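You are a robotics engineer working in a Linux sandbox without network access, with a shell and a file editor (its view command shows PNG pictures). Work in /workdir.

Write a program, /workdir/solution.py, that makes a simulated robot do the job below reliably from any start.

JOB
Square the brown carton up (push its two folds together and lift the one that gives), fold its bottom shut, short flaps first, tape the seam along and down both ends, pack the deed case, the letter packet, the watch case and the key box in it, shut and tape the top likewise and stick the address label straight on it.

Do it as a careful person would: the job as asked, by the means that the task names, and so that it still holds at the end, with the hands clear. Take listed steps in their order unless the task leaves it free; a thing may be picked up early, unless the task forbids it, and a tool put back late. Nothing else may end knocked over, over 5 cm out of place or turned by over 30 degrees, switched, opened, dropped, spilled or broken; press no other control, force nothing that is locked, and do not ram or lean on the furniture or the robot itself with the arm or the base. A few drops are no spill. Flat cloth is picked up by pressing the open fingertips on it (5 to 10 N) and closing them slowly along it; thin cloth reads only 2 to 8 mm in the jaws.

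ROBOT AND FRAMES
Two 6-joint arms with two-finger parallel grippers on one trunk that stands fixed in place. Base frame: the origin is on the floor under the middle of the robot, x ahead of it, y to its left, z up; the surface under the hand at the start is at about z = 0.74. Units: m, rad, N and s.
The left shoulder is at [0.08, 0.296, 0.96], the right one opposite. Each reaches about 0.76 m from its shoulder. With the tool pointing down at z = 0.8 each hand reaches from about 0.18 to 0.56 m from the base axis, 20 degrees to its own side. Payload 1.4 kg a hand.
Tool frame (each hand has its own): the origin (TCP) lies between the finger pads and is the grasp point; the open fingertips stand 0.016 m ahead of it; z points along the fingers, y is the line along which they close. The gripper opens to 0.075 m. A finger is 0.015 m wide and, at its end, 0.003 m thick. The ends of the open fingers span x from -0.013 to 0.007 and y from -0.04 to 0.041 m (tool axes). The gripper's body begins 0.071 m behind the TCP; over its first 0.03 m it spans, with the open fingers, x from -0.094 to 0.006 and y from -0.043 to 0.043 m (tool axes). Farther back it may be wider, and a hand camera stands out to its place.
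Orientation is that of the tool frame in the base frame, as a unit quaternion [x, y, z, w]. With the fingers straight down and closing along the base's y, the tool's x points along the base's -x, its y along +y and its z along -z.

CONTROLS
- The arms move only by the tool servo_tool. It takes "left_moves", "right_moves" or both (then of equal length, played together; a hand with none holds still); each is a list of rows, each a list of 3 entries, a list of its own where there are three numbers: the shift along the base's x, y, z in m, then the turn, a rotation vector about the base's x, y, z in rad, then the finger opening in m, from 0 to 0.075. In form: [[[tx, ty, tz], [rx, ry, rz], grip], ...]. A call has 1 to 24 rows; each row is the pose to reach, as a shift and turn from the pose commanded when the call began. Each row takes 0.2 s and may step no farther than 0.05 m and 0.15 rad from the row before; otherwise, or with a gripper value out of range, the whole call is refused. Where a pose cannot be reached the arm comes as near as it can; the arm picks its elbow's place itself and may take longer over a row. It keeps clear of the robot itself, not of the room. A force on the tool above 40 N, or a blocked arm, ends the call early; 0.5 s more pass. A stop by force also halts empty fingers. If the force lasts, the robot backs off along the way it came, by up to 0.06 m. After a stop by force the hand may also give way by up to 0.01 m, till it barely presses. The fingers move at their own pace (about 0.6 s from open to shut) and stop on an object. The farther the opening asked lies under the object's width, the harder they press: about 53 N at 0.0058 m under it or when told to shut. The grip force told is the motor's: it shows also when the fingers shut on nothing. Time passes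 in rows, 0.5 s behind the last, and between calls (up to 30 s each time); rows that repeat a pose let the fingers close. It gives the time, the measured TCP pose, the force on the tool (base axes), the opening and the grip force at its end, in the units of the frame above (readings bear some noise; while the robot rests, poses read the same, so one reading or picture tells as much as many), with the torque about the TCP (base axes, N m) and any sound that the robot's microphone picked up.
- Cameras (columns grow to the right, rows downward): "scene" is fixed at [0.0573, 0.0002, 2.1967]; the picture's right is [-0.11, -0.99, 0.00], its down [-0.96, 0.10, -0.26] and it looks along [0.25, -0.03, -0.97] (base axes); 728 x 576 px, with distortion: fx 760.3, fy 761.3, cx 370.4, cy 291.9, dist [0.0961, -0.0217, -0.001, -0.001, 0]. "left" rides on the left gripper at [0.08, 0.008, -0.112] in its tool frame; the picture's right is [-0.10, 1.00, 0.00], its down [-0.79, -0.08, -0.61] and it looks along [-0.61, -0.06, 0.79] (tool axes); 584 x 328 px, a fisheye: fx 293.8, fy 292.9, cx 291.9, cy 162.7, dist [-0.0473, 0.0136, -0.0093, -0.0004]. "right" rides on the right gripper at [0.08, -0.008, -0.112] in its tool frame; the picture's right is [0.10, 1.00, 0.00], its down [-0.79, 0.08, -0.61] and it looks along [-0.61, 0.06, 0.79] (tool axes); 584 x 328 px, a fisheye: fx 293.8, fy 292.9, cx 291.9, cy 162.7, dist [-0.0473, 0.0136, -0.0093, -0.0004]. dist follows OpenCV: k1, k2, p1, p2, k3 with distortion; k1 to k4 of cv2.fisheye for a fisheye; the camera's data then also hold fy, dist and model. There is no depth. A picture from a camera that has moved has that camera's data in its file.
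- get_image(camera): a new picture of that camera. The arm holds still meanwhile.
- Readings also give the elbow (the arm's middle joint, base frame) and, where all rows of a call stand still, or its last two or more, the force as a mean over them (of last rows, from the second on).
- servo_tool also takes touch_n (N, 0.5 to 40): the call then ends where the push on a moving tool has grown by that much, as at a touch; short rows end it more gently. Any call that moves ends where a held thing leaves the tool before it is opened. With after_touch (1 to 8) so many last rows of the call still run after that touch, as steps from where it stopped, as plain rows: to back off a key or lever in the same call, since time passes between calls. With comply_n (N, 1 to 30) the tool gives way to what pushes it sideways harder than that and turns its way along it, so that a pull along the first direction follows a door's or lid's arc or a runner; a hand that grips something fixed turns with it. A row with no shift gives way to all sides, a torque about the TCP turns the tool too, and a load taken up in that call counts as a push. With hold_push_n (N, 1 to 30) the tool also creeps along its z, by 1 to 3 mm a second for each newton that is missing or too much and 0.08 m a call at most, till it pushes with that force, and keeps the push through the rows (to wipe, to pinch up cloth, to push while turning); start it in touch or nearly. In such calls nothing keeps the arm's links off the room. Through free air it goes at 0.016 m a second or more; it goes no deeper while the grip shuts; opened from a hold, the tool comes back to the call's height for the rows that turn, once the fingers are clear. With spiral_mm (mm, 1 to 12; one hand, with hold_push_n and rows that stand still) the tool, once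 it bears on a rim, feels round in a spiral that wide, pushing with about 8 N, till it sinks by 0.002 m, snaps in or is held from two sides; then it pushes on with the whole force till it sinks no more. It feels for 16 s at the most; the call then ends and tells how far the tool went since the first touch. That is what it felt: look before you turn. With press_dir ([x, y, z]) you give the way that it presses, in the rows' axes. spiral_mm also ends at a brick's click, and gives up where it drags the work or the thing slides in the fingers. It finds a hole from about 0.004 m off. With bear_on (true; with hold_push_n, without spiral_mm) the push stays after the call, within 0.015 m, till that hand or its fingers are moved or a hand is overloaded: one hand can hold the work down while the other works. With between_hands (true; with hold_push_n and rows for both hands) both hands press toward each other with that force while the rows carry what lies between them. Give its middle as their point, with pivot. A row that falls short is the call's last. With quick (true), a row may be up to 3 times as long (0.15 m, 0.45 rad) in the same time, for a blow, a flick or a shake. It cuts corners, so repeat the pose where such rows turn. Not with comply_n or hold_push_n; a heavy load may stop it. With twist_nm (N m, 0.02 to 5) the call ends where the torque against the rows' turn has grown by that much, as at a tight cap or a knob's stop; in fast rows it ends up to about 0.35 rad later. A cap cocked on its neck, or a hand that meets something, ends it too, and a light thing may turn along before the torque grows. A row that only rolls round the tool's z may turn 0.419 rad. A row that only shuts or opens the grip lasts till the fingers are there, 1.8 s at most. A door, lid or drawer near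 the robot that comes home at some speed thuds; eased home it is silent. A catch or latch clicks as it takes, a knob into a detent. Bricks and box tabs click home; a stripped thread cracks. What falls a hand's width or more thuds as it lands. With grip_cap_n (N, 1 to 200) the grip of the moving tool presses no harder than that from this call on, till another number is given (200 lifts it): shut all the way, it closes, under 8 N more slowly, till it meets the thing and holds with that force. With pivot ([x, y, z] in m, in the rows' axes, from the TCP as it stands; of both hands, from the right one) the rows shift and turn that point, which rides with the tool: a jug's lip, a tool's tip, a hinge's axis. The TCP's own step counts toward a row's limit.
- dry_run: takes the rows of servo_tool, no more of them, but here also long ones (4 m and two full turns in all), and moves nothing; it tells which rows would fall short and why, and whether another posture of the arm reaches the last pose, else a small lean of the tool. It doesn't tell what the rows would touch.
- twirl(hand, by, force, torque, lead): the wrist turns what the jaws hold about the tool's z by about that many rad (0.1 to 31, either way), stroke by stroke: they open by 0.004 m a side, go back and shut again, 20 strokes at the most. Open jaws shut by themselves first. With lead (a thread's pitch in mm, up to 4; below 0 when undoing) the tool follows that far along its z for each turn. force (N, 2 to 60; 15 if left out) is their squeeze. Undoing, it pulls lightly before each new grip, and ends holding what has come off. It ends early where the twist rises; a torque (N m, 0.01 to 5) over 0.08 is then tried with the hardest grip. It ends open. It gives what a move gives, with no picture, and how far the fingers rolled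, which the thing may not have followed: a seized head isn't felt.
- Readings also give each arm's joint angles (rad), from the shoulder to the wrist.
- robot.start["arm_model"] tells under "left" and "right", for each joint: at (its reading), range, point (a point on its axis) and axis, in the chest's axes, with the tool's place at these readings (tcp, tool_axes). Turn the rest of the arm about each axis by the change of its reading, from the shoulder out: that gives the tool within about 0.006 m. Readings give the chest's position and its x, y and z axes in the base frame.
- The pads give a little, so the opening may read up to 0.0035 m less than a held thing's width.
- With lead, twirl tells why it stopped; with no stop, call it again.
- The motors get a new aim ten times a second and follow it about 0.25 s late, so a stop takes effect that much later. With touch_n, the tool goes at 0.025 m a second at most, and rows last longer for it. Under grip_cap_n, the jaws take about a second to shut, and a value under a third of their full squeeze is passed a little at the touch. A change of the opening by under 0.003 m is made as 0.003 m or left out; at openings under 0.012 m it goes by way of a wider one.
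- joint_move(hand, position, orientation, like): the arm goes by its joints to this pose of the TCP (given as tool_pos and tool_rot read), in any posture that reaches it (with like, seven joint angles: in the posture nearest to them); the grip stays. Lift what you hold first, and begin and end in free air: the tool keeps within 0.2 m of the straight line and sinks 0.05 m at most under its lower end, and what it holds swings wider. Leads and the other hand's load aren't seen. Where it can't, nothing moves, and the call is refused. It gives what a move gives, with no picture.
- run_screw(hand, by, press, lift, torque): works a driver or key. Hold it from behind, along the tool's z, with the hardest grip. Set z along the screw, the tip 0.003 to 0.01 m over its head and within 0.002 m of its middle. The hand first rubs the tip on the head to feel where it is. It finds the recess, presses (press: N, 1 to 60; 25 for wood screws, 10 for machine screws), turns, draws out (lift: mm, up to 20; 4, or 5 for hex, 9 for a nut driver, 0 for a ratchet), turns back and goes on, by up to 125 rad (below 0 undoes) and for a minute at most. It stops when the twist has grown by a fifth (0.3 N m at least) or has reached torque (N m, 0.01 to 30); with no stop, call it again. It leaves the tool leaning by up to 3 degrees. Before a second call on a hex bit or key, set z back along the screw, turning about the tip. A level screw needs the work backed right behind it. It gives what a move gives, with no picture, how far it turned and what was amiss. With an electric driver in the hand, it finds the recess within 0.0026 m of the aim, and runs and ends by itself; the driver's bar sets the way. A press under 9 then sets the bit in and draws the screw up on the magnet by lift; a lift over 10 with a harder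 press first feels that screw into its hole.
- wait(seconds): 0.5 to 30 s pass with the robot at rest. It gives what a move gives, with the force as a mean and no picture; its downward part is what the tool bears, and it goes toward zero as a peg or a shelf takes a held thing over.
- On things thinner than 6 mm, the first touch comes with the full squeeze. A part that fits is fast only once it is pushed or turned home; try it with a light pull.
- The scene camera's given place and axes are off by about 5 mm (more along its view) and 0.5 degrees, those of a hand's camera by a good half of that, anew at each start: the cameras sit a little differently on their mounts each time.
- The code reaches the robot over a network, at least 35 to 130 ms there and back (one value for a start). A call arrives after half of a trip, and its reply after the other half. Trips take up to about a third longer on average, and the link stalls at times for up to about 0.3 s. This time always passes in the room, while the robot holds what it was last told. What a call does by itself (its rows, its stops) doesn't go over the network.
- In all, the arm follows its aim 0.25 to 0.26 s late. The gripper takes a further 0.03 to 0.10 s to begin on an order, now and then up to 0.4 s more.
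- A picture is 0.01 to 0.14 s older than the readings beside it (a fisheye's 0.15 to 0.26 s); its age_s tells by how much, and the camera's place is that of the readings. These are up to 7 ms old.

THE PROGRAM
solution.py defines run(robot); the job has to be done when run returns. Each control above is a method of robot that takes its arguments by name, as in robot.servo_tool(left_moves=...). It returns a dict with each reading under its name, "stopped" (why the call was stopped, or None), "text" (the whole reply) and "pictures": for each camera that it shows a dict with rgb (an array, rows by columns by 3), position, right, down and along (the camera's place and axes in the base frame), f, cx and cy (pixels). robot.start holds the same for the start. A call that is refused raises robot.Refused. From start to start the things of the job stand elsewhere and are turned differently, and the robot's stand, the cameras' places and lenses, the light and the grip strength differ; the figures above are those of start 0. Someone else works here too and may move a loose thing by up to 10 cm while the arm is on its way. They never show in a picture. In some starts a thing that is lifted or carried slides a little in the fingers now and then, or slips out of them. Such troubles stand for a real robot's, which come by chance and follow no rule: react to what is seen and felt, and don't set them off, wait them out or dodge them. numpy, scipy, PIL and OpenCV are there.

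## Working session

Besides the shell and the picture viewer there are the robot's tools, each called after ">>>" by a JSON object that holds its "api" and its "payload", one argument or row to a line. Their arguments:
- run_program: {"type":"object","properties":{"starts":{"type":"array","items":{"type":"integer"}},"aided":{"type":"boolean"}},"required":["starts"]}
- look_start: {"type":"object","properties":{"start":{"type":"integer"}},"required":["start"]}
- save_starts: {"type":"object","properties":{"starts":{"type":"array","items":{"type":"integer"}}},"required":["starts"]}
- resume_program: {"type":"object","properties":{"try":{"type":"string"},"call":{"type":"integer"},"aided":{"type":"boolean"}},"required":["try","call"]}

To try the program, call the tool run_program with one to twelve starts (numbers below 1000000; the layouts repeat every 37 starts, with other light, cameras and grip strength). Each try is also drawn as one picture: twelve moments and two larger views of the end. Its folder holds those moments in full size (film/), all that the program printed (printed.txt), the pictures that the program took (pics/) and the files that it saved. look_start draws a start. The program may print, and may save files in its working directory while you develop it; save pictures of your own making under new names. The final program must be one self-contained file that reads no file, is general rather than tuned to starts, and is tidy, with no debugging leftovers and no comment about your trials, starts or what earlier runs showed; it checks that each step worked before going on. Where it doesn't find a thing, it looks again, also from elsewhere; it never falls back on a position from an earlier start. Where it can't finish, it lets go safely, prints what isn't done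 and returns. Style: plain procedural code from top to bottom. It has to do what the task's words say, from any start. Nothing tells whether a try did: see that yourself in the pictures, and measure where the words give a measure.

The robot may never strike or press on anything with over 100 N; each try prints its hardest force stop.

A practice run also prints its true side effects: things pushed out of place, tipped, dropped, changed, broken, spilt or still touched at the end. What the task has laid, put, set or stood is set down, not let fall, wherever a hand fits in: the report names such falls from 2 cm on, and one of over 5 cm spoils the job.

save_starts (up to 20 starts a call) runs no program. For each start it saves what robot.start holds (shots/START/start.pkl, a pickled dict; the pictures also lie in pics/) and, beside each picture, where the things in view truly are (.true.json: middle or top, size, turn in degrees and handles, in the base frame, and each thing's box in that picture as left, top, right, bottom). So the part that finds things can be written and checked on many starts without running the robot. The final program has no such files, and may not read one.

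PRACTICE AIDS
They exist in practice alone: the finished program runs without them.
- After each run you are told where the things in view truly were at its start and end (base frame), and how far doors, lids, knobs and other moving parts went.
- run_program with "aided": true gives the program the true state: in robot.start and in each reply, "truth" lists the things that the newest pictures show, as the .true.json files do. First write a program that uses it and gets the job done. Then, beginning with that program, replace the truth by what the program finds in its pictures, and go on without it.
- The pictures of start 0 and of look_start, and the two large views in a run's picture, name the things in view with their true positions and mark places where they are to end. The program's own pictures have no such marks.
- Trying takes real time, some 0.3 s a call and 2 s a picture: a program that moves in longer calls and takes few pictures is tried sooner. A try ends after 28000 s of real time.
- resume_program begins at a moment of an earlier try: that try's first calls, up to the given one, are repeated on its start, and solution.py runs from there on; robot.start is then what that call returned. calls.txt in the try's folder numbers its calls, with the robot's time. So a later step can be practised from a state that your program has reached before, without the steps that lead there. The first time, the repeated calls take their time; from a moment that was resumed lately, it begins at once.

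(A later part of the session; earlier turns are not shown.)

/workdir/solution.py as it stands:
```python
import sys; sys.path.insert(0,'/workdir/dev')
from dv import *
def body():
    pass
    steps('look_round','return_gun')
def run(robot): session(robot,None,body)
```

>>> {"api": "run_program", "payload": {
  "starts": [179,181,183,176,180,184,185,186],
  "aided": true
}}

```text
start 179: the program ran to its end; ended at 1223 s after 723 calls; force stops 0; side effects: none; picture: runs/161_start179/film.png
truly, at the start (base frame, m): brown carton middle [0.43, 0.099, 0.742], turned -89.0 degrees; deed case middle [0.529, -0.448, 0.758], turned 170.0 degrees; brown carton inside top [0.385, 0.099, 0.823], turned -89.0 degrees; letter packet middle [0.374, 0.316, 0.752], turned -35.0 degrees; watch case middle [0.446, 0.451, 0.756], turned 118.0 degrees; key box middle [0.599, 0.451, 0.753], turned 61.0 degrees; address label middle [0.614, 0.31, 0.815], turned -95.0 degrees; brown carton back bottom flap middle [0.342, -0.062, 0.751], turned to 0.0 degrees (shut 90.0, open 0.0); brown carton right bottom flap middle [0.346, -0.102, 0.745], turned to -0.0 degrees (shut 90.0, open 0.0); brown carton front bottom flap middle [0.339, 0.098, 0.742], turned to 0.0 degrees (shut 90.0, open 0.0); brown carton back wall middle [0.433, -0.06, 0.751], turned to 178.0 degrees (shut 90.0, open 0.0); brown carton left bottom flap middle [0.342, 0.138, 0.748], turned to 0.0 degrees (shut 90.0, open 0.0); brown carton right wall middle [0.434, -0.101, 0.745], turned to 2.0 degrees (shut 90.0, open 0.0); brown carton left wall middle [0.429, 0.14, 0.748], turned to 2.0 degrees (shut 90.0, open 0.0); brown carton back top flap middle [0.524, -0.059, 0.751], turned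 to 0.0 degrees (shut 90.0, open 0.0); brown carton right top flap middle [0.521, -0.099, 0.745], turned to -0.0 degrees (shut 90.0, open 0.0)
truly, at the end (base frame, m): brown carton middle [0.493, 0.004, 0.792], turned -90.0 degrees; address label middle [0.441, 0.003, 0.845], turned -180.0 degrees
truly, parts that move: brown carton back bottom flap turns from 90 (shut) to 0 (open) degrees: 0 at the start, -2.9 to 90.3 on the way, 90 at the end; brown carton right bottom flap turns from 90 (shut) to 0 (open) degrees: -0 at the start, -0 to 172 on the way, 89.7 at the end; brown carton front bottom flap turns from 90 (shut) to 0 (open) degrees: 0 at the start, -0.5 to 90.3 on the way, 90 at the end; brown carton back wall turns from 90 (shut) to 0 (open) degrees: 178 at the start, 87.7 to 178 on the way, 91.8 at the end; brown carton left bottom flap turns from 90 (shut) to 0 (open) degrees: 0 at the start, -11 to 97.1 on the way, 89.7 at the end; brown carton right wall turns from 90 (shut) to 0 (open) degrees: 2 at the start, 2 to 92.3 on the way, 88.2 at the end; brown carton left wall turns from 90 (shut) to 0 (open) degrees: 2 at the start, 2 to 92.3 on the way, 88.2 at the end; brown carton back top flap turns from 90 (shut) to 0 (open) degrees: 0 at the start, -1.4 to 90.3 on the way, 90.3 at the end
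  !! t805 tape_once a thing has slipped out of the right hand tape_once:1789 take_gun:1513 send:240
  !! t982 tape_once a thing has slipped out of the right hand tape_once:1790 travel:391 send:240
  !! t1019 tape_once the gun has been moved tape_once:1779 move_gun:1746 shift_gun:1725 take_gun:1504 expect:971
# END t1223

start 181: the program ran to its end; ended at 1151 s after 675 calls; force stops 0; side effects: none; picture: runs/161_start181/film.png
truly, at the start (base frame, m): deed case middle [0.365, -0.515, 0.758], turned -4.0 degrees; brown carton inside top [0.41, -0.041, 0.823], turned -87.0 degrees; letter packet middle [0.32, 0.181, 0.752], turned -67.0 degrees; watch case middle [0.349, 0.323, 0.756], turned 85.0 degrees; key box middle [0.429, 0.205, 0.753], turned -80.0 degrees; address label middle [0.57, 0.212, 0.815], turned -104.0 degrees; brown carton left bottom flap middle [0.365, -0.004, 0.748], turned to 0.0 degrees (shut 90.0, open 0.0); brown carton front bottom flap middle [0.363, -0.044, 0.742], turned to 0.0 degrees (shut 90.0, open 0.0); brown carton left wall middle [0.452, 0.002, 0.748], turned to 2.0 degrees (shut 90.0, open 0.0); brown carton right bottom flap middle [0.379, -0.243, 0.745], turned to -0.0 degrees (shut 90.0, open 0.0); brown carton back bottom flap middle [0.373, -0.203, 0.751], turned to 0.0 degrees (shut 90.0, open 0.0); brown carton left top flap middle [0.539, 0.007, 0.748], turned to 0.0 degrees (shut 90.0, open 0.0); red tape gun middle [0.533, -0.388, 0.769], turned -2.0 degrees; label feeder middle [0.596, 0.206, 0.777], turned -104.0 degrees; brown carton front top flap middle [0.545, -0.033, 0.742], turned to 0.0 degrees (shut 90.0, open 0.0); brown carton back wall middle [0.464, -0.198, 0.751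], turned to 178.0 degrees (shut 90.0, open 0.0)
truly, at the end (base frame, m): brown carton middle [0.487, 0.005, 0.792], turned -92.0 degrees; address label middle [0.434, 0.004, 0.845], turned 178.0 degrees
truly, parts that move: brown carton left bottom flap turns from 90 (shut) to 0 (open) degrees: 0 at the start, -11.6 to 96.8 on the way, 90 at the end; brown carton front bottom flap turns from 90 (shut) to 0 (open) degrees: 0 at the start, -0.7 to 90.3 on the way, 90.2 at the end; brown carton left wall turns from 90 (shut) to 0 (open) degrees: 2 at the start, 2 to 92.7 on the way, 88.7 at the end; brown carton right bottom flap turns from 90 (shut) to 0 (open) degrees: -0 at the start, -0 to 172 on the way, 89.7 at the end; brown carton back bottom flap turns from 90 (shut) to 0 (open) degrees: 0 at the start, -3.8 to 90.4 on the way, 90 at the end; brown carton left top flap turns from 90 (shut) to 0 (open) degrees: 0 at the start, -1.2 to 172 on the way, 100.2 at the end; brown carton front top flap turns from 90 (shut) to 0 (open) degrees: 0 at the start, -6.6 to 90.3 on the way, 90.3 at the end; brown carton back wall turns from 90 (shut) to 0 (open) degrees: 178 at the start, 87.3 to 178 on the way, 91.3 at the end
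  !! t574 pack_one the deed case is gone pack_one:2055 take_good:1886 expect:966
  !! t828 tape_once a thing has slipped out of the right hand tape_once:1790 travel:391 send:240
# END t1151

start 183: the program ran to its end; ended at 1166 s after 676 calls; force stops 0; side effects: none; picture: runs/161_start183/film.png
truly, at the start (base frame, m): brown carton middle [0.425, -0.01, 0.742], turned -90.0 degrees; deed case middle [0.458, -0.566, 0.758], turned 143.0 degrees; brown carton inside top [0.38, -0.01, 0.823], turned -90.0 degrees; letter packet middle [0.309, 0.277, 0.752], turned -116.0 degrees; watch case middle [0.428, 0.403, 0.756], turned -21.0 degrees; key box middle [0.417, 0.224, 0.753], turned -23.0 degrees; address label middle [0.54, 0.23, 0.815], turned -90.0 degrees; brown carton back bottom flap middle [0.334, -0.17, 0.751], turned to 0.0 degrees (shut 90.0, open 0.0); brown carton back wall middle [0.425, -0.17, 0.751], turned to 178.0 degrees (shut 90.0, open 0.0); brown carton front bottom flap middle [0.334, -0.01, 0.742], turned to 0.0 degrees (shut 90.0, open 0.0); brown carton left bottom flap middle [0.338, 0.03, 0.748], turned to 0.0 degrees (shut 90.0, open 0.0); brown carton left wall middle [0.425, 0.03, 0.748], turned to 2.0 degrees (shut 90.0, open 0.0); brown carton back top flap middle [0.516, -0.17, 0.751], turned to 0.0 degrees (shut 90.0, open 0.0); label feeder middle [0.566, 0.23, 0.777], turned -90.0 degrees; brown carton left top flap middle [0.512, 0.03, 0.748], turned to 0.0 degrees (shut 90.0, open 0.0); brown carton front top flap middle [0.516, -0.01, 0.742], turned to 0.0 degrees (shut 90.0, open 0.0)
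truly, at the end (base frame, m): brown carton middle [0.497, -0.014, 0.792], turned -90.0 degrees; address label middle [0.448, -0.014, 0.845], turned 180.0 degrees; red tape gun middle [0.46, -0.399, 0.769], turned 5.0 degrees
truly, parts that move: brown carton back bottom flap turns from 90 (shut) to 0 (open) degrees: 0 at the start, -2.9 to 90.4 on the way, 90 at the end; brown carton back wall turns from 90 (shut) to 0 (open) degrees: 178 at the start, 87.7 to 178 on the way, 91.9 at the end; brown carton front bottom flap turns from 90 (shut) to 0 (open) degrees: 0 at the start, -0.5 to 90.3 on the way, 90 at the end; brown carton left bottom flap turns from 90 (shut) to 0 (open) degrees: 0 at the start, -11 to 98.4 on the way, 89.7 at the end; brown carton left wall turns from 90 (shut) to 0 (open) degrees: 2 at the start, 2 to 92.3 on the way, 88.1 at the end; brown carton back top flap turns from 90 (shut) to 0 (open) degrees: 0 at the start, -1.2 to 90.3 on the way, 90.3 at the end; brown carton left top flap turns from 90 (shut) to 0 (open) degrees: 0 at the start, -0.9 to 172 on the way, 99.9 at the end; brown carton front top flap turns from 90 (shut) to 0 (open) degrees: 0 at the start, -7 to 90.3 on the way, 90.3 at the end
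  !! t660 pack_one the watch case is not rightly between the fingers pack_one:2055 take_good:1894
  !! t685 pack_one the watch case is not rightly between the fingers pack_one:2055 take_good:1894
# END t1166

start 176: the program ran to its end; ended at 1410 s after 853 calls; force stops 0; side effects: none; picture: runs/161_start176/film.png
truly, at the start (base frame, m): brown carton middle [0.361, 0.074, 0.742], turned -87.0 degrees; deed case middle [0.459, -0.481, 0.758], turned 10.0 degrees; brown carton inside top [0.316, 0.072, 0.823], turned -87.0 degrees; letter packet middle [0.352, 0.297, 0.752], turned -90.0 degrees; watch case middle [0.445, 0.295, 0.756], turned 8.0 degrees; key box middle [0.356, 0.493, 0.753], turned 20.0 degrees; address label middle [0.609, 0.31, 0.815], turned -59.0 degrees; brown carton back bottom flap middle [0.277, -0.09, 0.751], turned to 0.0 degrees (shut 90.0, open 0.0); brown carton front bottom flap middle [0.269, 0.069, 0.742], turned to 0.0 degrees (shut 90.0, open 0.0); brown carton back wall middle [0.368, -0.086, 0.751], turned to 178.0 degrees (shut 90.0, open 0.0); brown carton left bottom flap middle [0.271, 0.11, 0.748], turned to 0.0 degrees (shut 90.0, open 0.0); brown carton right bottom flap middle [0.283, -0.13, 0.745], turned to -0.0 degrees (shut 90.0, open 0.0); brown carton left wall middle [0.359, 0.114, 0.748], turned to 2.0 degrees (shut 90.0, open 0.0); brown carton right wall middle [0.37, -0.126, 0.745], turned to 2.0 degrees (shut 90.0, open 0.0); brown carton back top flap middle [0.46, -0.081, 0.751], turned to 0.0 degrees (shut 90.0, open 0.0); brown carton front top flap middle [0.452, 0.078, 0.742], turned to 0.0 degrees (shut 90.0, open 0.0)
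truly, at the end (base frame, m): brown carton middle [0.484, -0.043, 0.792], turned -92.0 degrees; address label middle [0.435, -0.045, 0.845], turned -180.0 degrees
truly, parts that move: brown carton back bottom flap turns from 90 (shut) to 0 (open) degrees: 0 at the start, -3 to 90.3 on the way, 90 at the end; brown carton front bottom flap turns from 90 (shut) to 0 (open) degrees: 0 at the start, -1.5 to 90.3 on the way, 90 at the end; brown carton back wall turns from 90 (shut) to 0 (open) degrees: 178 at the start, 87.4 to 178 on the way, 92.4 at the end; brown carton left bottom flap turns from 90 (shut) to 0 (open) degrees: 0 at the start, -10.6 to 98.2 on the way, 89.7 at the end; brown carton right bottom flap turns from 90 (shut) to 0 (open) degrees: -0 at the start, -0.8 to 172 on the way, 89.7 at the end; brown carton left wall turns from 90 (shut) to 0 (open) degrees: 2 at the start, 2 to 92.6 on the way, 87.6 at the end; brown carton right wall turns from 90 (shut) to 0 (open) degrees: 2 at the start, 2 to 92.6 on the way, 87.6 at the end; brown carton back top flap turns from 90 (shut) to 0 (open) degrees: 0 at the start, -0.5 to 90.3 on the way, 90.1 at the end
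  !! t800 pack_one a thing has slipped out of the left hand pack_one:2057 travel:391 send:240
  !! t848 pack_one the key box cannot be taken as it lies pack_one:2054
  !! t899 pack_one a thing has slipped out of the left hand pack_one:2057 travel:391 send:240
  !! t1195 tape_once a thing has slipped out of the right hand tape_once:1790 travel:391 send:240
  !! t1218 tape_once a thing has slipped out of the right hand tape_once:1779 move_gun:1746 shift_gun:1726 put_gun:1529 travel:391 send:240
# END t1410

start 180: the program ran to its end; ended at 1042 s after 600 calls; force stops 0; side effects: none; picture: runs/161_start180/film.png
truly, at the start (base frame, m): brown carton middle [0.325, 0.071, 0.742], turned -73.0 degrees; deed case middle [0.371, -0.458, 0.758], turned 150.0 degrees; brown carton inside top [0.282, 0.058, 0.823], turned -73.0 degrees; letter packet middle [0.298, 0.364, 0.752], turned 19.0 degrees; watch case middle [0.323, 0.508, 0.756], turned -39.0 degrees; key box middle [0.346, 0.272, 0.753], turned -16.0 degrees; address label middle [0.528, 0.332, 0.815], turned -84.0 degrees; brown carton front bottom flap middle [0.238, 0.044, 0.742], turned to 0.0 degrees (shut 90.0, open 0.0); brown carton left bottom flap middle [0.229, 0.084, 0.748], turned to 0.0 degrees (shut 90.0, open 0.0); brown carton left wall middle [0.313, 0.11, 0.748], turned to 2.0 degrees (shut 90.0, open 0.0); brown carton back bottom flap middle [0.284, -0.108, 0.751], turned to 0.0 degrees (shut 90.0, open 0.0); brown carton back wall middle [0.372, -0.082, 0.751], turned to 178.0 degrees (shut 90.0, open 0.0); brown carton front top flap middle [0.412, 0.098, 0.742], turned to 0.0 degrees (shut 90.0, open 0.0); brown carton left top flap middle [0.397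, 0.135, 0.748], turned to 0.0 degrees (shut 90.0, open 0.0); brown carton back top flap middle [0.459, -0.055, 0.751], turned to 0.0 degrees (shut 90.0, open 0.0); label feeder middle [0.553, 0.335, 0.777], turned -84.0 degrees
truly, at the end (base frame, m): brown carton middle [0.489, -0.001, 0.792], turned -92.0 degrees; address label middle [0.438, 0.002, 0.845], turned 179.0 degrees; red tape gun middle [0.397, -0.295, 0.769], turned -15.0 degrees
truly, parts that move: brown carton front bottom flap turns from 90 (shut) to 0 (open) degrees: 0 at the start, -0.4 to 90.3 on the way, 90.2 at the end; brown carton left bottom flap turns from 90 (shut) to 0 (open) degrees: 0 at the start, -11.3 to 95.9 on the way, 89.7 at the end; brown carton left wall turns from 90 (shut) to 0 (open) degrees: 2 at the start, 2 to 92.5 on the way, 88.2 at the end; brown carton back bottom flap turns from 90 (shut) to 0 (open) degrees: 0 at the start, -3.2 to 90.3 on the way, 90 at the end; brown carton back wall turns from 90 (shut) to 0 (open) degrees: 178 at the start, 87.5 to 178 on the way, 91.8 at the end; brown carton front top flap turns from 90 (shut) to 0 (open) degrees: 0 at the start, -2.5 to 90.4 on the way, 90.3 at the end; brown carton left top flap turns from 90 (shut) to 0 (open) degrees: 0 at the start, -1.3 to 172 on the way, 100 at the end; brown carton back top flap turns from 90 (shut) to 0 (open) degrees: 0 at the start, -1.3 to 90.3 on the way, 90.2 at the end
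  !! t541 pack_one the letter packet is not rightly between the fingers pack_one:2055 take_good:1894
# END t1042

start 184: the program ran to its end; ended at 1064 s after 602 calls; force stops 0; side effects: none; picture: runs/161_start184/film.png
truly, at the start (base frame, m): deed case middle [0.474, -0.37, 0.758], turned -39.0 degrees; brown carton inside top [0.39, 0.174, 0.823], turned -100.0 degrees; letter packet middle [0.293, 0.429, 0.752], turned -104.0 degrees; watch case middle [0.303, 0.592, 0.756], turned 78.0 degrees; key box middle [0.4, 0.414, 0.753], turned -67.0 degrees; address label middle [0.579, 0.429, 0.815], turned -61.0 degrees; brown carton back bottom flap middle [0.315, 0.025, 0.751], turned to 0.0 degrees (shut 90.0, open 0.0); brown carton back wall middle [0.405, 0.009, 0.751], turned to 178.0 degrees (shut 90.0, open 0.0); brown carton front bottom flap middle [0.344, 0.183, 0.742], turned to 0.0 degrees (shut 90.0, open 0.0); brown carton left bottom flap middle [0.355, 0.221, 0.748], turned to 0.0 degrees (shut 90.0, open 0.0); brown carton back top flap middle [0.495, -0.008, 0.751], turned to 0.0 degrees (shut 90.0, open 0.0); brown carton left wall middle [0.441, 0.206, 0.748], turned to 2.0 degrees (shut 90.0, open 0.0); brown carton front top flap middle [0.524, 0.15, 0.742], turned to 0.0 degrees (shut 90.0, open 0.0); brown carton left top flap middle [0.527, 0.19, 0.748], turned to 0.0 degrees (shut 90.0, open 0.0); red tape gun middle [0.508, -0.207, 0.769], turned -5.0 degrees; label feeder middle [0.602, 0.442, 0.777], turned -61.0 degrees
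truly, at the end (base frame, m): brown carton middle [0.487, 0.025, 0.792], turned -91.0 degrees; address label middle [0.441, 0.025, 0.845], turned 179.0 degrees
truly, parts that move: brown carton back bottom flap turns from 90 (shut) to 0 (open) degrees: 0 at the start, -2.8 to 90.3 on the way, 90 at the end; brown carton back wall turns from 90 (shut) to 0 (open) degrees: 178 at the start, 87.7 to 178 on the way, 91.6 at the end; brown carton front bottom flap turns from 90 (shut) to 0 (open) degrees: 0 at the start, -0.5 to 90.3 on the way, 90.2 at the end; brown carton left bottom flap turns from 90 (shut) to 0 (open) degrees: 0 at the start, -10.8 to 96.7 on the way, 89.7 at the end; brown carton back top flap turns from 90 (shut) to 0 (open) degrees: 0 at the start, -0.6 to 90.4 on the way, 90.3 at the end; brown carton left wall turns from 90 (shut) to 0 (open) degrees: 2 at the start, 2 to 92.3 on the way, 88.4 at the end; brown carton front top flap turns from 90 (shut) to 0 (open) degrees: 0 at the start, -4.4 to 90.3 on the way, 90.3 at the end; brown carton left top flap turns from 90 (shut) to 0 (open) degrees: 0 at the start, -1 to 172 on the way, 99.7 at the end
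# END t1064

start 185: the program ran to its end; ended at 1114 s after 620 calls; force stops 0; side effects: none; picture: runs/161_start185/film.png
truly, at the start (base frame, m): brown carton middle [0.411, 0.104, 0.742], turned -74.0 degrees; deed case middle [0.387, -0.517, 0.758], turned -169.0 degrees; brown carton inside top [0.368, 0.092, 0.823], turned -74.0 degrees; letter packet middle [0.272, 0.271, 0.752], turned -82.0 degrees; watch case middle [0.51, 0.415, 0.756], turned 96.0 degrees; key box middle [0.396, 0.359, 0.753], turned 18.0 degrees; address label middle [0.615, 0.321, 0.815], turned -112.0 degrees; brown carton back bottom flap middle [0.367, -0.075, 0.751], turned to 0.0 degrees (shut 90.0, open 0.0); brown carton front bottom flap middle [0.323, 0.079, 0.742], turned to 0.0 degrees (shut 90.0, open 0.0); brown carton left bottom flap middle [0.315, 0.118, 0.748], turned to 0.0 degrees (shut 90.0, open 0.0); brown carton back wall middle [0.454, -0.05, 0.751], turned to 178.0 degrees (shut 90.0, open 0.0); brown carton left wall middle [0.4, 0.142, 0.748], turned to 2.0 degrees (shut 90.0, open 0.0); brown carton back top flap middle [0.542, -0.025, 0.751], turned to 0.0 degrees (shut 90.0, open 0.0); brown carton left top flap middle [0.484, 0.166, 0.748], turned to 0.0 degrees (shut 90.0, open 0.0); brown carton front top flap middle [0.498, 0.129, 0.742], turned to 0.0 degrees (shut 90.0, open 0.0); red tape gun middle [0.458, -0.267, 0.769], turned 2.0 degrees
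truly, at the end (base frame, m): brown carton middle [0.482, 0.006, 0.792], turned -91.0 degrees; address label middle [0.428, 0.003, 0.845], turned 178.0 degrees
truly, parts that move: brown carton back bottom flap turns from 90 (shut) to 0 (open) degrees: 0 at the start, -2.6 to 90.3 on the way, 90 at the end; brown carton front bottom flap turns from 90 (shut) to 0 (open) degrees: 0 at the start, -0.7 to 90.3 on the way, 90 at the end; brown carton left bottom flap turns from 90 (shut) to 0 (open) degrees: 0 at the start, -10.8 to 95.5 on the way, 89.7 at the end; brown carton back wall turns from 90 (shut) to 0 (open) degrees: 178 at the start, 87.7 to 178 on the way, 92.1 at the end; brown carton left wall turns from 90 (shut) to 0 (open) degrees: 2 at the start, 2 to 92.3 on the way, 87.9 at the end; brown carton back top flap turns from 90 (shut) to 0 (open) degrees: 0 at the start, -0.2 to 90.3 on the way, 90.2 at the end; brown carton left top flap turns from 90 (shut) to 0 (open) degrees: 0 at the start, -0.9 to 172 on the way, 100 at the end; brown carton front top flap turns from 90 (shut) to 0 (open) degrees: 0 at the start, -1.1 to 90.3 on the way, 90.3 at the end
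# END t1114

start 186: the program ran to its end; ended at 1079 s after 622 calls; force stops 0; side effects: none; picture: runs/161_start186/film.png
truly, at the start (base frame, m): brown carton middle [0.443, 0.077, 0.742], turned -102.0 degrees; deed case middle [0.572, -0.413, 0.758], turned 164.0 degrees; brown carton inside top [0.399, 0.086, 0.823], turned -102.0 degrees; letter packet middle [0.361, 0.34, 0.752], turned -49.0 degrees; watch case middle [0.501, 0.424, 0.756], turned 109.0 degrees; key box middle [0.5, 0.28, 0.753], turned 133.0 degrees; address label middle [0.632, 0.278, 0.815], turned -115.0 degrees; brown carton back bottom flap middle [0.32, -0.06, 0.751], turned to 0.0 degrees (shut 90.0, open 0.0); brown carton right bottom flap middle [0.315, -0.1, 0.745], turned to -0.0 degrees (shut 90.0, open 0.0); brown carton back wall middle [0.409, -0.079, 0.751], turned to 178.0 degrees (shut 90.0, open 0.0); brown carton front bottom flap middle [0.354, 0.096, 0.742], turned to 0.0 degrees (shut 90.0, open 0.0); brown carton left bottom flap middle [0.366, 0.135, 0.748], turned to 0.0 degrees (shut 90.0, open 0.0); brown carton back top flap middle [0.498, -0.099, 0.751], turned to 0.0 degrees (shut 90.0, open 0.0); brown carton left wall middle [0.452, 0.116, 0.748], turned to 2.0 degrees (shut 90.0, open 0.0); brown carton front top flap middle [0.532, 0.058, 0.742], turned to 0.0 degrees (shut 90.0, open 0.0); brown carton left top flap middle [0.537, 0.098, 0.748], turned to 0.0 degrees (shut 90.0, open 0.0)
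truly, at the end (base frame, m): brown carton middle [0.494, 0.006, 0.792], turned -91.0 degrees; address label middle [0.438, 0.004, 0.845], turned 177.0 degrees
truly, parts that move: brown carton back bottom flap turns from 90 (shut) to 0 (open) degrees: 0 at the start, -2.8 to 90.3 on the way, 90 at the end; brown carton right bottom flap turns from 90 (shut) to 0 (open) degrees: -0 at the start, -0 to 171 on the way, 90 at the end; brown carton back wall turns from 90 (shut) to 0 (open) degrees: 178 at the start, 87.5 to 178 on the way, 91.8 at the end; brown carton front bottom flap turns from 90 (shut) to 0 (open) degrees: 0 at the start, -0.7 to 90.3 on the way, 90.3 at the end; brown carton left bottom flap turns from 90 (shut) to 0 (open) degrees: 0 at the start, -10.8 to 94.6 on the way, 89.7 at the end; brown carton back top flap turns from 90 (shut) to 0 (open) degrees: 0 at the start, -1.4 to 90.3 on the way, 90.2 at the end; brown carton left wall turns from 90 (shut) to 0 (open) degrees: 2 at the start, 2 to 92.5 on the way, 88.2 at the end; brown carton front top flap turns from 90 (shut) to 0 (open) degrees: 0 at the start, -2.7 to 90.3 on the way, 90.3 at the end
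  !! t216 square_up the carton has been moved square_up:1437 bring_square:1422 take_short_flaps:1415 expect_carton:803
# END t1079
```

```bash
cd /workdir; ls dev/src; wc -l dev/src/*.py; cat dev/solo.sh; ls runs | tail -10
```

```text
a_core.py
b_route.py
c_see.py
d_things.py
e_carton.py
f_flaps.py
g_tape.py
h_goods.py
i_label.py
j_run.py
   306 dev/src/a_core.py
   143 dev/src/b_route.py
   213 dev/src/c_see.py
   414 dev/src/d_things.py
   202 dev/src/e_carton.py
   175 dev/src/f_flaps.py
   352 dev/src/g_tape.py
   268 dev/src/h_goods.py
   110 dev/src/i_label.py
   123 dev/src/j_run.py
  2306 total
#!/bin/bash
cd /workdir; cat dev/src/*.py | grep -v '^ *STATE\["fit"\] = ' > solution.py; python -m pyflakes solution.py 2>/dev/null; python -c "import ast;ast.parse(open('solution.py').read())"; wc -l solution.py
160_start182
160_start183
161_start176
161_start179
161_start180
161_start181
161_start183
161_start184
161_start185
161_start186
```

```bash
cd /workdir; for d in runs/161_*; do echo == $d; grep -n 'share \|left out\|TROUB\|not rightly\|cannot be taken' $d/log.txt | cut -c1-160 | head -14; done
```

```text
== runs/161_start176
26:  !! t95 <lambda> the deed case is not rightly between the fingers put_aside:2014 take_good:1894
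101:  share scene tape 1.00
102:  share right tape 1.00
126:  share scene tape 1.00
127:  share right tape 1.00
132:  share right tape 1.00
136:  share right tape 1.00
140:  share right tape 1.00
183:  share scene green 0.00
184:  share right green 0.00
197:  !! t848 pack_one the key box cannot be taken as it lies pack_one:2054
215:  share scene green 0.00
216:  share right green 0.00
231:   left out []
== runs/161_start179
75:  share scene tape 1.00
76:  share right tape 1.00
99:  share scene tape 1.00
100:  share right tape 1.00
104:  share right tape 1.00
108:  share right tape 1.00
112:  share right tape 1.00
151:   left out []
152:  share scene wine 0.01
153:  share scene pink 0.00
154:  share scene blue 0.00
155:  share scene green 0.00
186:  share scene tape 1.00
187:  share right tape 1.00
== runs/161_start180
53:  share scene tape 1.00
54:  share right tape 1.00
78:  share scene tape 1.00
79:  share right tape 1.00
83:  share right tape 1.00
87:  share right tape 1.00
91:  share right tape 1.00
106:  !! t541 pack_one the letter packet is not rightly between the fingers pack_one:2055 take_good:1894
134:   left out []
135:  share scene wine 0.05
136:  share scene pink 0.00
137:  share scene blue 0.08
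138:  share scene green 0.05
161:  share scene tape 1.00
== runs/161_start181
69:  share scene tape 1.00
70:  share right tape 1.00
93:  share scene tape 1.00
94:  share right tape 1.00
98:  share right tape 1.00
102:  share right tape 1.00
106:  share right tape 1.00
151:   left out []
152:  share scene wine 0.04
153:  share scene pink 0.00
154:  share scene blue 0.08
155:  share scene green 0.05
185:  share scene tape 1.00
186:  share right tape 1.00
== runs/161_start183
64:  share scene tape 1.00
65:  share right tape 1.00
88:  share scene tape 1.00
89:  share right tape 1.00
93:  share right tape 1.00
97:  share right tape 1.00
101:  share right tape 1.00
129:  !! t660 pack_one the watch case is not rightly between the fingers pack_one:2055 take_good:1894
136:  !! t685 pack_one the watch case is not rightly between the fingers pack_one:2055 take_good:1894
158:   left out []
159:  share scene wine 0.04
160:  share scene pink 0.00
161:  share scene blue 0.08
162:  share scene green 0.05
== runs/161_start184
64:  share scene tape 1.00
65:  share right tape 1.00
89:  share scene tape 1.00
90:  share right tape 1.00
94:  share right tape 1.00
98:  share right tape 1.00
102:  share right tape 1.00
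137:   left out []
138:  share scene wine 0.03
139:  share scene pink 0.00
140:  share scene blue 0.09
141:  share scene green 0.05
164:  share scene tape 1.00
165:  share right tape 1.00
== runs/161_start185
65:  share scene tape 1.00
66:  share right tape 1.00
90:  share scene tape 1.00
91:  share right tape 1.00
95:  share right tape 1.00
99:  share right tape 1.00
103:  share right tape 1.00
139:   left out []
140:  share scene wine 0.02
141:  share scene pink 0.00
142:  share scene blue 0.07
143:  share scene green 0.05
166:  share scene tape 1.00
167:  share right tape 1.00
== runs/161_start186
66:  share scene tape 1.00
67:  share right tape 1.00
91:  share scene tape 1.00
92:  share right tape 1.00
96:  share right tape 1.00
100:  share right tape 1.00
104:  share right tape 1.00
140:   left out []
141:  share scene wine 0.03
142:  share scene pink 0.00
143:  share scene blue 0.10
144:  share scene green 0.05
167:  share scene tape 1.00
168:  share right tape 1.00
```

```bash
cd /workdir; cat dev/src/a_core.py dev/src/b_route.py
```

```text
"""Squares up the brown carton, tapes its bottom, packs it, tapes its top and labels it."""
import itertools
import re
from functools import partial

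import cv2
import numpy as np
from scipy.spatial.transform import Rotation
from scipy.stats import siegelslopes

HANDS = ("left", "right")
SIDE = {"left": 1, "right": -1}
X, Y, Z = np.eye(3)
DOWN = np.diag([-1.0, 1.0, -1.0])
TABLE = 0.74
OPEN = 0.075
TIP = np.array([-0.003, 0.0, 0.016])

JOINT_LOW = np.array([-2.583, -1.536, 0.35, -1.536, 0.035, -2.059])
JOINT_HIGH = np.array([3.019, 2.059, 3.054, 1.536, 3.107, 2.059])
STIFFNESS = np.array([290.0, 290.0, 290.0, 12.0, 13.5, 10.0])
MOUNTING_PLATE = (np.array([0.05, 0.0, 0.861]), np.eye(3), np.array([0.121, 0.425, 0.031]))

STATE = {}
ARM = {}
THINGS = {}


class Trouble(Exception):
    """A step did not work."""


class Slip(Trouble):
    """A thing has left the fingers."""


# ---------------------------------------------------------------- geometry

def unit(v):
    v = np.asarray(v, float)
    return v / np.linalg.norm(v, axis=-1, keepdims=True)


def rot(vector):
    return cv2.Rodrigues(np.asarray(vector, float))[0]


def rotvec(matrix):
    return Rotation.from_matrix(matrix).as_rotvec()


def yawed(angle):
    return rot([0, 0, angle])


def wrap(angle, period=2 * np.pi):
    return (angle + period / 2) % period - period / 2


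def axes_from(z, x):
    """Axes with this z, and with x as near to the given one as may be."""
    z = unit(z)
    x = unit(x - z * np.dot(x, z))
    return np.column_stack([x, np.cross(z, x), z])


def apart(one, other):
    """How much two spots (x, y, turn) differ, in metres."""
    return np.linalg.norm((one - other) * [1, 1, 0.15])


def box_corners(half):
    return np.array([[i, j, k] for i in (-1, 1) for j in (-1, 1) for k in (-1, 1)]) * half


def box_gap(centres, radii, box):
    """How far some balls stay from a box (middle, axes, half sizes)."""
    out = np.abs((centres - box[0]) @ box[1]) - box[2]
    return (np.linalg.norm(np.maximum(out, 0), axis=1) + np.minimum(out.max(1), 0) - radii).min()


# ---------------------------------------------------------------- the arms' build

def chain(hand, q):
    """Tool position, tool axes, and a point on and the axis of each joint."""
    s = SIDE[hand]
    axes = np.array([[0, 0, -s], Y, Y, Y, [-s, 0, 0], Y], float)
    links = np.array([[0.06, 0.3 * s, 0.92], [0.02, 0, 0.04], [0, 0, 0.264], [-0.06, 0, 0.245], [0, 0, 0.074],
                      [0, 0, 0]])
    place, turn, points = np.zeros(3), np.eye(3), np.zeros((6, 3))
    for i in range(6):
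        place = points[i] = place + turn @ links[i]
        turn = turn @ rot(axes[i] * q[i])
        axes[i] = turn @ axes[i]
    return place + turn @ [0.044, -0.1663 * s, 0], turn @ [[1, 0, 0], [0, 0, -s], [0, s, 0]], points, axes


def joints_for(hand, pose, leeway=0.0):
    """The joint angles that give a tool pose; None where it is too far off."""
    s = SIDE[hand]
    wrist = pose[0] - pose[1] @ [0.044, 0, 0.1663] - [0.06, 0.3 * s, 0.96]
    swing = np.arctan2(wrist[1], wrist[0])
    local = yawed(-swing) @ pose[1]
    pitch = np.arctan2(local[0, 2], local[2, 2]) % (2 * np.pi)
    out = np.hypot(wrist[0], wrist[1]) - 0.02 - 0.074 * np.sin(pitch)
    up = wrist[2] - 0.074 * np.cos(pitch)
    upper, lower = 0.264, np.hypot(0.06, 0.245)
    cosine = (out ** 2 + up ** 2 - upper ** 2 - lower ** 2) / (2 * upper * lower)
    if abs(cosine) > 1 + leeway:
        return None
    bend = np.arccos(np.clip(cosine, -1, 1))
    shoulder = np.arctan2(out, up) - np.arctan2(lower * np.sin(bend), upper + lower * cosine)
    elbow = bend + np.arctan2(0.06, 0.245)
    return np.array([-s * swing, shoulder, elbow, wrap(pitch - shoulder - elbow),
                     np.arccos(np.clip(-s * local[1, 2], -1, 1)), np.arctan2(-s * local[1, 0], local[1, 1])])


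def reach_margin(hand, pose):
    """How many radians the joints stay from their ends."""
    q = joints_for(hand, pose)
    return -1.0 if q is None else min((q - JOINT_LOW).min(), (JOINT_HIGH - q).min())


def heading_of(hand, point):
    """The direction from an arm's foot to a point."""
    return np.arctan2(point[1] - 0.3 * SIDE[hand], point[0] - 0.06)


def hand_balls(opening):
    """Balls (x, y, z, radius) round fingers, gripper and camera; the first six are the fingers' ends."""
    half = opening / 2
    finger = [(-0.003, half + 0.002, 0.009, 0.007), (-0.008, half + 0.004, -0.008, 0.012),
              (-0.018, half + 0.006, -0.028, 0.018), (-0.012, half + 0.01, -0.055, 0.018),
              (-0.044, half + 0.01, -0.052, 0.02), (-0.076, half + 0.01, -0.058, 0.018),
              (-0.012, 0.025, -0.086, 0.022), (-0.044, 0.025, -0.086, 0.022), (-0.076, 0.025, -0.086, 0.022)]
    balls = [(x, s * y, z, r) for x, y, z, r in finger for s in (-1, 1)]
    balls += [(-0.044, 0, z, 0.034) for z in (-0.115, -0.14, -0.166)]
    return np.array(balls + [(0.04, 0, -0.115, 0.018), (0.085, 0, -0.122, 0.03)])


def arm_balls(hand, pose, opening):
    """Centres and radii of balls round the hand, what it holds, the wrist and the arm."""
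    balls = np.vstack([hand_balls(opening), ARM[hand]["held balls"]])
    centres, radii = pose[0] + balls[:, :3] @ pose[1].T, balls[:, 3]
    q = joints_for(hand, pose)
    if q is None:
        return centres, radii
    _, _, points, axes = chain(hand, q)
    motor = points[4] + np.outer([0.03, 0.068], axes[4] * SIDE[hand])
    links = [np.linspace(points[1], points[2], 5)[1:4], np.linspace(points[2], points[3], 6)]
    return np.vstack([centres, motor, *links]), np.r_[radii, 0.04, 0.04, [0.045] * 3, 0.05, [0.04] * 4, 0.045]


def arms_gap(one, other):
    return (np.linalg.norm(one[0][:, None] - other[0], axis=2) - one[1][:, None] - other[1]).min()


def joint_torques(hand, q, loads):
    """What outer forces (point in the tool's frame, force) do at the joints."""
    place, turn, points, axes = chain(hand, q)
    return sum(((axes * np.cross(place + turn @ at - points, force)).sum(1) for at, force in loads), np.zeros(6))


# ---------------------------------------------------------------- moving
# A pose is (position, axes) or (position, axes, push): where the tool truly is to be, and with
# what force it is to bear on the work there. The soft joints are commanded beyond it to match.

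def read_joints(hand):
    return np.array(STATE["reply"][hand + "_joint angles"])[[0, 1, 3, 4, 5, 6]]


def read_pose(hand):
    reply = STATE["reply"]
    return np.array(reply[hand + "_tool_pos"], float), Rotation.from_quat(reply[hand + "_tool_rot"]).as_matrix()


def true_pose(hand):
    place, turn, _, _ = chain(hand, read_joints(hand) + ARM[hand]["offset"])
    return place + ARM[hand]["shift"], turn


def opening_of(hand):
    return STATE["reply"][hand + "_gripper_width"]


def begin(robot):
    STATE.update({"robot": robot, "reply": robot.start, "table": {}, "gun's lie": "flat",
                  "table edges": np.array([[0.15, -0.85], [1.1, 0.85]])})
    STATE["scene eye"] = np.array(robot.get_image(camera="scene")["pictures"]["scene"]["position"])
    THINGS.clear()
    for hand in HANDS:
        ARM[hand] = {"sent": read_pose(hand), "aim": read_pose(hand), "opening": min(OPEN, opening_of(hand)),
                     "offset": np.zeros(6), "shift": np.zeros(3), "mount": np.zeros(6), "felt": 0.0}
        carry_nothing(hand)


def carry_nothing(hand):
    ARM[hand].update({"good": None, "weight": [], "point": TIP, "held balls": np.zeros((0, 4))})


def command_for(hand, pose):
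    arm = ARM[hand]
    q = joints_for(hand, (pose[0] - arm["shift"], pose[1]), 0.15)
    if q is None:
        raise Trouble("a place is out of the %s arm's reach" % hand)
    loads = arm["weight"] + [(arm["point"], -np.asarray(push, float)) for push in pose[2:]]
    q = q - arm["offset"] - joint_torques(hand, q, loads) / STIFFNESS
    return chain(hand, np.clip(q, JOINT_LOW + 0.01, JOINT_HIGH - 0.01))[:2]


def between(a, b, count):
    """Poses in even steps from a (left out) to b."""
    turn = rotvec(b[1] @ a[1].T)
    pushes = [np.asarray(pose[2], float) if len(pose) > 2 else np.zeros(3) for pose in (a, b)]
    return [(a[0] + (b[0] - a[0]) * t, rot(turn * t) @ a[1], pushes[0] + (pushes[1] - pushes[0]) * t)
            for t in np.arange(1, count + 1) / count]


def steps_between(a, b, step, turn):
    return max(1, int(np.ceil(max(np.linalg.norm(b[0] - a[0]) / step, np.linalg.norm(rotvec(b[1] @ a[1].T)) / turn))))


def send(rows, options):
    """One call of the servo with rows (position, axes, opening). Tells how many of them are done."""
    moves, count = {}, len(next(iter(rows.values())))
    for hand in rows:
        place, axes = ARM[hand]["sent"]
        moves[hand + "_moves"] = [[(row[0] - place).tolist(), rotvec(row[1] @ axes.T).tolist(), float(row[2])] for row in rows[hand]]
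    reply = STATE["reply"] = STATE["robot"].servo_tool(**moves, **options)
    STATE["tape heard"] = STATE.get("tape heard") or "heard: rip" in reply["text"]
    short = [hand for hand in rows if re.search(r"%s hand out of reach.*\b%d\b[ :]" % (hand, count), reply["text"])]
    stop = re.search(r"row (\d+) \((left|right)", reply["stopped"] or "")
    count = int(stop[1]) if stop else count
    for hand in rows:
        ARM[hand].update(sent=rows[hand][count - 1][:2], opening=rows[hand][count - 1][2], aim=true_pose(hand))
    for hand in HANDS if reply["stopped"] else short:
        ARM[hand]["sent"] = read_pose(hand)
    if stop and "left the tool" in reply["stopped"]:
        if ARM[stop[2]]["opening"] < 0.002:
            raise Slip("a thing has slipped out of the %s hand" % stop[2])
        return count - 1
    if reply["stopped"] or short:
        raise Trouble(reply["stopped"] or "the %s arm fell short" % short[0])
    return count


def play(paths, jaws=(), **options):
    """Runs lists of poses, one list a hand, side by side, while the jaws named go evenly to new openings."""
    rows, last = {hand: [] for hand in paths}, {hand: ARM[hand]["sent"] for hand in paths}
    for i in range(max(map(len, paths.values()))):
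        ahead = {hand: command_for(hand, path[min(i, len(path) - 1)]) for hand, path in paths.items()}
        count = max(steps_between(last[hand], ahead[hand], 0.048, 0.147) for hand in paths)
        for hand in paths:
            rows[hand] += between(last[hand], ahead[hand], count)
        last = ahead
    for hand, poses in rows.items():
        openings = np.linspace(ARM[hand]["opening"], dict(jaws).get(hand, ARM[hand]["opening"]), len(poses) + 1)[1:]
        rows[hand] = [(*pose[:2], opening) for pose, opening in zip(poses, openings)]
    while any(rows.values()):
        lead = max(steps_between(ARM[hand]["sent"], rest[0], 0.0481, 0.1471) for hand, rest in rows.items())
        rows = {hand: [(*pose[:2], rest[0][2]) for pose in between(ARM[hand]["sent"], rest[0][:2], lead)] + rest[1:]
                for hand, rest in rows.items()}
        total = max(map(len, rows.values()))
        done = send({hand: rest[:int(np.ceil(total / np.ceil(total / 24)))] for hand, rest in rows.items()}, options)
        rows = {hand: rest[done:] for hand, rest in rows.items()}
    for hand, path in paths.items():
        ARM[hand]["aim"] = path[-1]


def lines(ways, step, turn):
    paths, last = {hand: [] for hand in ways}, {hand: ARM[hand]["aim"] for hand in ways}
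    for i in range(max(map(len, ways.values()))):
        ahead = {hand: way[min(i, len(way) - 1)] for hand, way in ways.items()}
        count = max(steps_between(last[hand], ahead[hand], step, turn) for hand in ways)
        for hand in ways:
            paths[hand] += between(last[hand], ahead[hand], count)
        last = ahead
    return paths


def move(ways, step=0.03, turn=0.12, **options):
    """Goes in straight lines through the given poses, the hands in step."""
    play(lines(ways, step, turn), **options)


def together(poses):
    return {hand: [both[hand] for both in poses] for hand in poses[0]}


def shifted(pose, by, push=(0, 0, 0)):
    return pose[0] + by, pose[1], np.asarray(push, float)


def tip_pose(point, axes, push=(0, 0, 0)):
    """The tool pose that has the fingertips at a point."""
    return point - axes @ TIP, axes, np.asarray(push, float)


def set_opening(hands, opening, **options):
    for hand in hands:
        ARM[hand]["opening"] = opening
    play({hand: [ARM[hand]["aim"]] for hand in hands}, **options)


def pause(seconds=0.5):
    STATE["reply"] = STATE["robot"].wait(seconds=seconds)


# ---------------------------------------------------------------- finding a free way

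def other_hand(hand):
    return HANDS[1 - HANDS.index(hand)]


def gaps(hand, pose, beside=None, ignore=(), opening=None):
    """How far the arm stays from the table, the robot, the other arm (its balls) and each known thing."""
    centres, radii = balls = arm_balls(hand, pose, ARM[hand]["opening"] if opening is None else opening)
    found = [(centres[:, 2] - radii).min() - TABLE, box_gap(centres, radii, MOUNTING_PLATE) - 0.005]
    found += [box_gap(centres, radii, box) for name, thing in THINGS.items() if name not in ignore
              for box in thing["boxes"]]
    return np.array(found + ([arms_gap(balls, beside) - 0.01] if beside else []))


def room(hand, poses, opening, ignore=("carton",)):
    """How freely the arm takes some poses: the least of its gaps and of its joints' margins."""
    least = min(0.12 * reach_margin(hand, pose) for pose in poses)
    if least < 0.005:
        return least - 0.1
    for pose in poses:
        found = gaps(hand, pose, None, ignore, opening)
        least = min(least, found[1:].min(), 3 * found[0] + 0.025)
    return least


def balls_now(hand):
    return arm_balls(hand, ARM[hand]["aim"], ARM[hand]["opening"])


def swing(hand, a, b, pace):
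    """Poses along which the joints go evenly from one set of angles to another."""
    coarse = [chain(hand, q)[:2] for q in np.linspace(a, b, 7)]
    count = sum(steps_between(p, r, 0.004 * pace, 0.0135 * pace) for p, r in zip(coarse, coarse[1:]))
    return [chain(hand, q)[:2] for q in np.linspace(a, b, count // 10 + 2)[1:]]


def detour(hand, way):
    """How far the joints go through some sets of angles; more if a load goes high up or near the table's edge."""
    length, held = np.linalg.norm(np.diff(way, axis=0), axis=1).sum(), ARM[hand]["held balls"]
    for place, axes, _, _ in (chain(hand, q) for q in way if len(held)):
        load = place + axes @ held[:, :3].mean(0)
        length += 15 * max(0, 0.08 - within_table(load)) + 5 * max(0, load[2] - TABLE - 0.2)
    return length


def route(hand, goal, beside, pace):
    """A way that keeps clear of everything, through up to two halts; None if there is none."""
    start = ARM[hand]["aim"]
    first, last = joints_for(hand, start), joints_for(hand, goal)
    if last is None or arms_gap(arm_balls(hand, goal, ARM[hand]["opening"]), beside) < 0.005:
        return None
    needed = np.minimum(np.minimum(gaps(hand, start, beside), gaps(hand, goal, beside)) - 0.003, 0.022)
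    random = np.random.default_rng(0)
    ways = [[]]
    for spread in np.linspace(0.15, 0.9, 150):
        shares = np.sort(random.uniform(0, 1, random.integers(1, 3)))
        halts = [first + (last - first) * t + random.normal(0, spread, 6) * [0.6, 0.6, 0.6, 1, 1, 1] - [0, 0.2, 0.1, 0, 0, 0]
                 for t in shares]
        ways.append([np.clip(q, JOINT_LOW + 0.15, JOINT_HIGH - 0.15) for q in halts])
    for way in sorted(([first, *halts, last] for halts in ways), key=partial(detour, hand)):
        path = [pose for a, b in zip(way, way[1:]) for pose in swing(hand, a, b, pace)]
        if all((gaps(hand, pose, beside) >= needed).all() and reach_margin(hand, pose) > -0.02 for pose in path):
            return path
    return None


def travel(goals, pace=1.0):
    """Takes hands through free air to poses: at once where that is safe, else one after the other."""
    for order in (list(goals), list(goals)[::-1]):
        balls, paths = {hand: balls_now(hand) for hand in HANDS}, {}
        for hand in order:
            paths[hand] = route(hand, goals[hand], balls[other_hand(hand)], pace)
            balls[hand] = arm_balls(hand, goals[hand], ARM[hand]["opening"])
        if all(paths.values()):
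            break
    else:
        raise Trouble("there is no free way for the arm")
    at_once = len(paths) == 2 and all(
        arms_gap(*(arm_balls(hand, path[min(i, len(path) - 1)], OPEN) for hand, path in paths.items())) > 0.03
        for i in range(max(map(len, paths.values()))))
    for group in [paths] if at_once else [{hand: path} for hand, path in paths.items()]:
        play(group)


def hidden_by(hand, pose, points):
    """How many of some points an arm hides from the scene camera."""
    eye, (centres, radii) = STATE["scene eye"], arm_balls(hand, pose, OPEN)
    return (np.linalg.norm(np.cross(unit(points - eye)[:, None], centres - eye), axis=2) < radii).any(1).sum()


def park_pose(hand):
    """The pose beside the robot in which an arm hides least of the table."""
    points = np.array(list(itertools.product((0.25, 0.35, 0.45, 0.55), np.arange(-0.4, 0.41, 0.1), [TABLE])))
    return min((chain(hand, [-1.2, *bends, 1.57, 0])[:2] for bends in ((-0.25, 1.9, 1.2), (1.0, 0.9, 0.3))),
               key=lambda pose: hidden_by(hand, pose, points) // 3)


def park(hands=HANDS):
    travel({hand: park_pose(hand) for hand in hands})


def feel_table(poses):
    """Lowers hands to poses in which the fingertips should just touch the table, and on till they do.
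    Notes for each how much higher than thought the table is."""
    heights, depth = {hand: np.inf for hand in poses}, -0.006
    while heights:
        if depth > 0.02:
            raise Trouble("the table is not to be felt")
        move({hand: [shifted(poses[hand], -depth * Z)] * 2 for hand in heights}, 0.008)
        for hand, before in list(heights.items()):
            place, axes = true_pose(hand)
            heights[hand] = (place + axes @ TIP - poses[hand][0] - poses[hand][1] @ TIP)[2]
            if before - heights[hand] < 0.001:
                ARM[hand]["felt"] += heights.pop(hand)
        depth += 0.004


def withdraw(hands):
    """Takes empty hands off the work, back along their fingers."""
    pause(1.5)
    for hand in hands:
        if len(ARM[hand]["held balls"]) and opening_of(hand) > 0.012:
            continue
        carry_nothing(hand)
        pose = ARM[hand]["aim"] = true_pose(hand)
        set_opening([hand], min(OPEN, opening_of(hand) + 0.02), grip_cap_n=200)
        ends = [shifted(pose, length * unit(0.5 * Z - pose[1] @ Z)) for length in (0.1, 0.06, 0.03)]
        for end in [end for end in ends if reach_margin(hand, end) > 0 and gaps(hand, end)[1] > 0][:1]:
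            move({hand: [end]}, 0.015)


def persist(step, *arguments, free=HANDS, tries=4):
    """Runs a step, and after a trouble runs it again from its beginning."""
    for _ in range(tries - 1):
        try:
            return step(*arguments)
        except Trouble as trouble:
            print("At %.0f s: trying again, because %s." % (STATE["reply"]["time_s"], trouble))
            withdraw(free)
    return step(*arguments)
```

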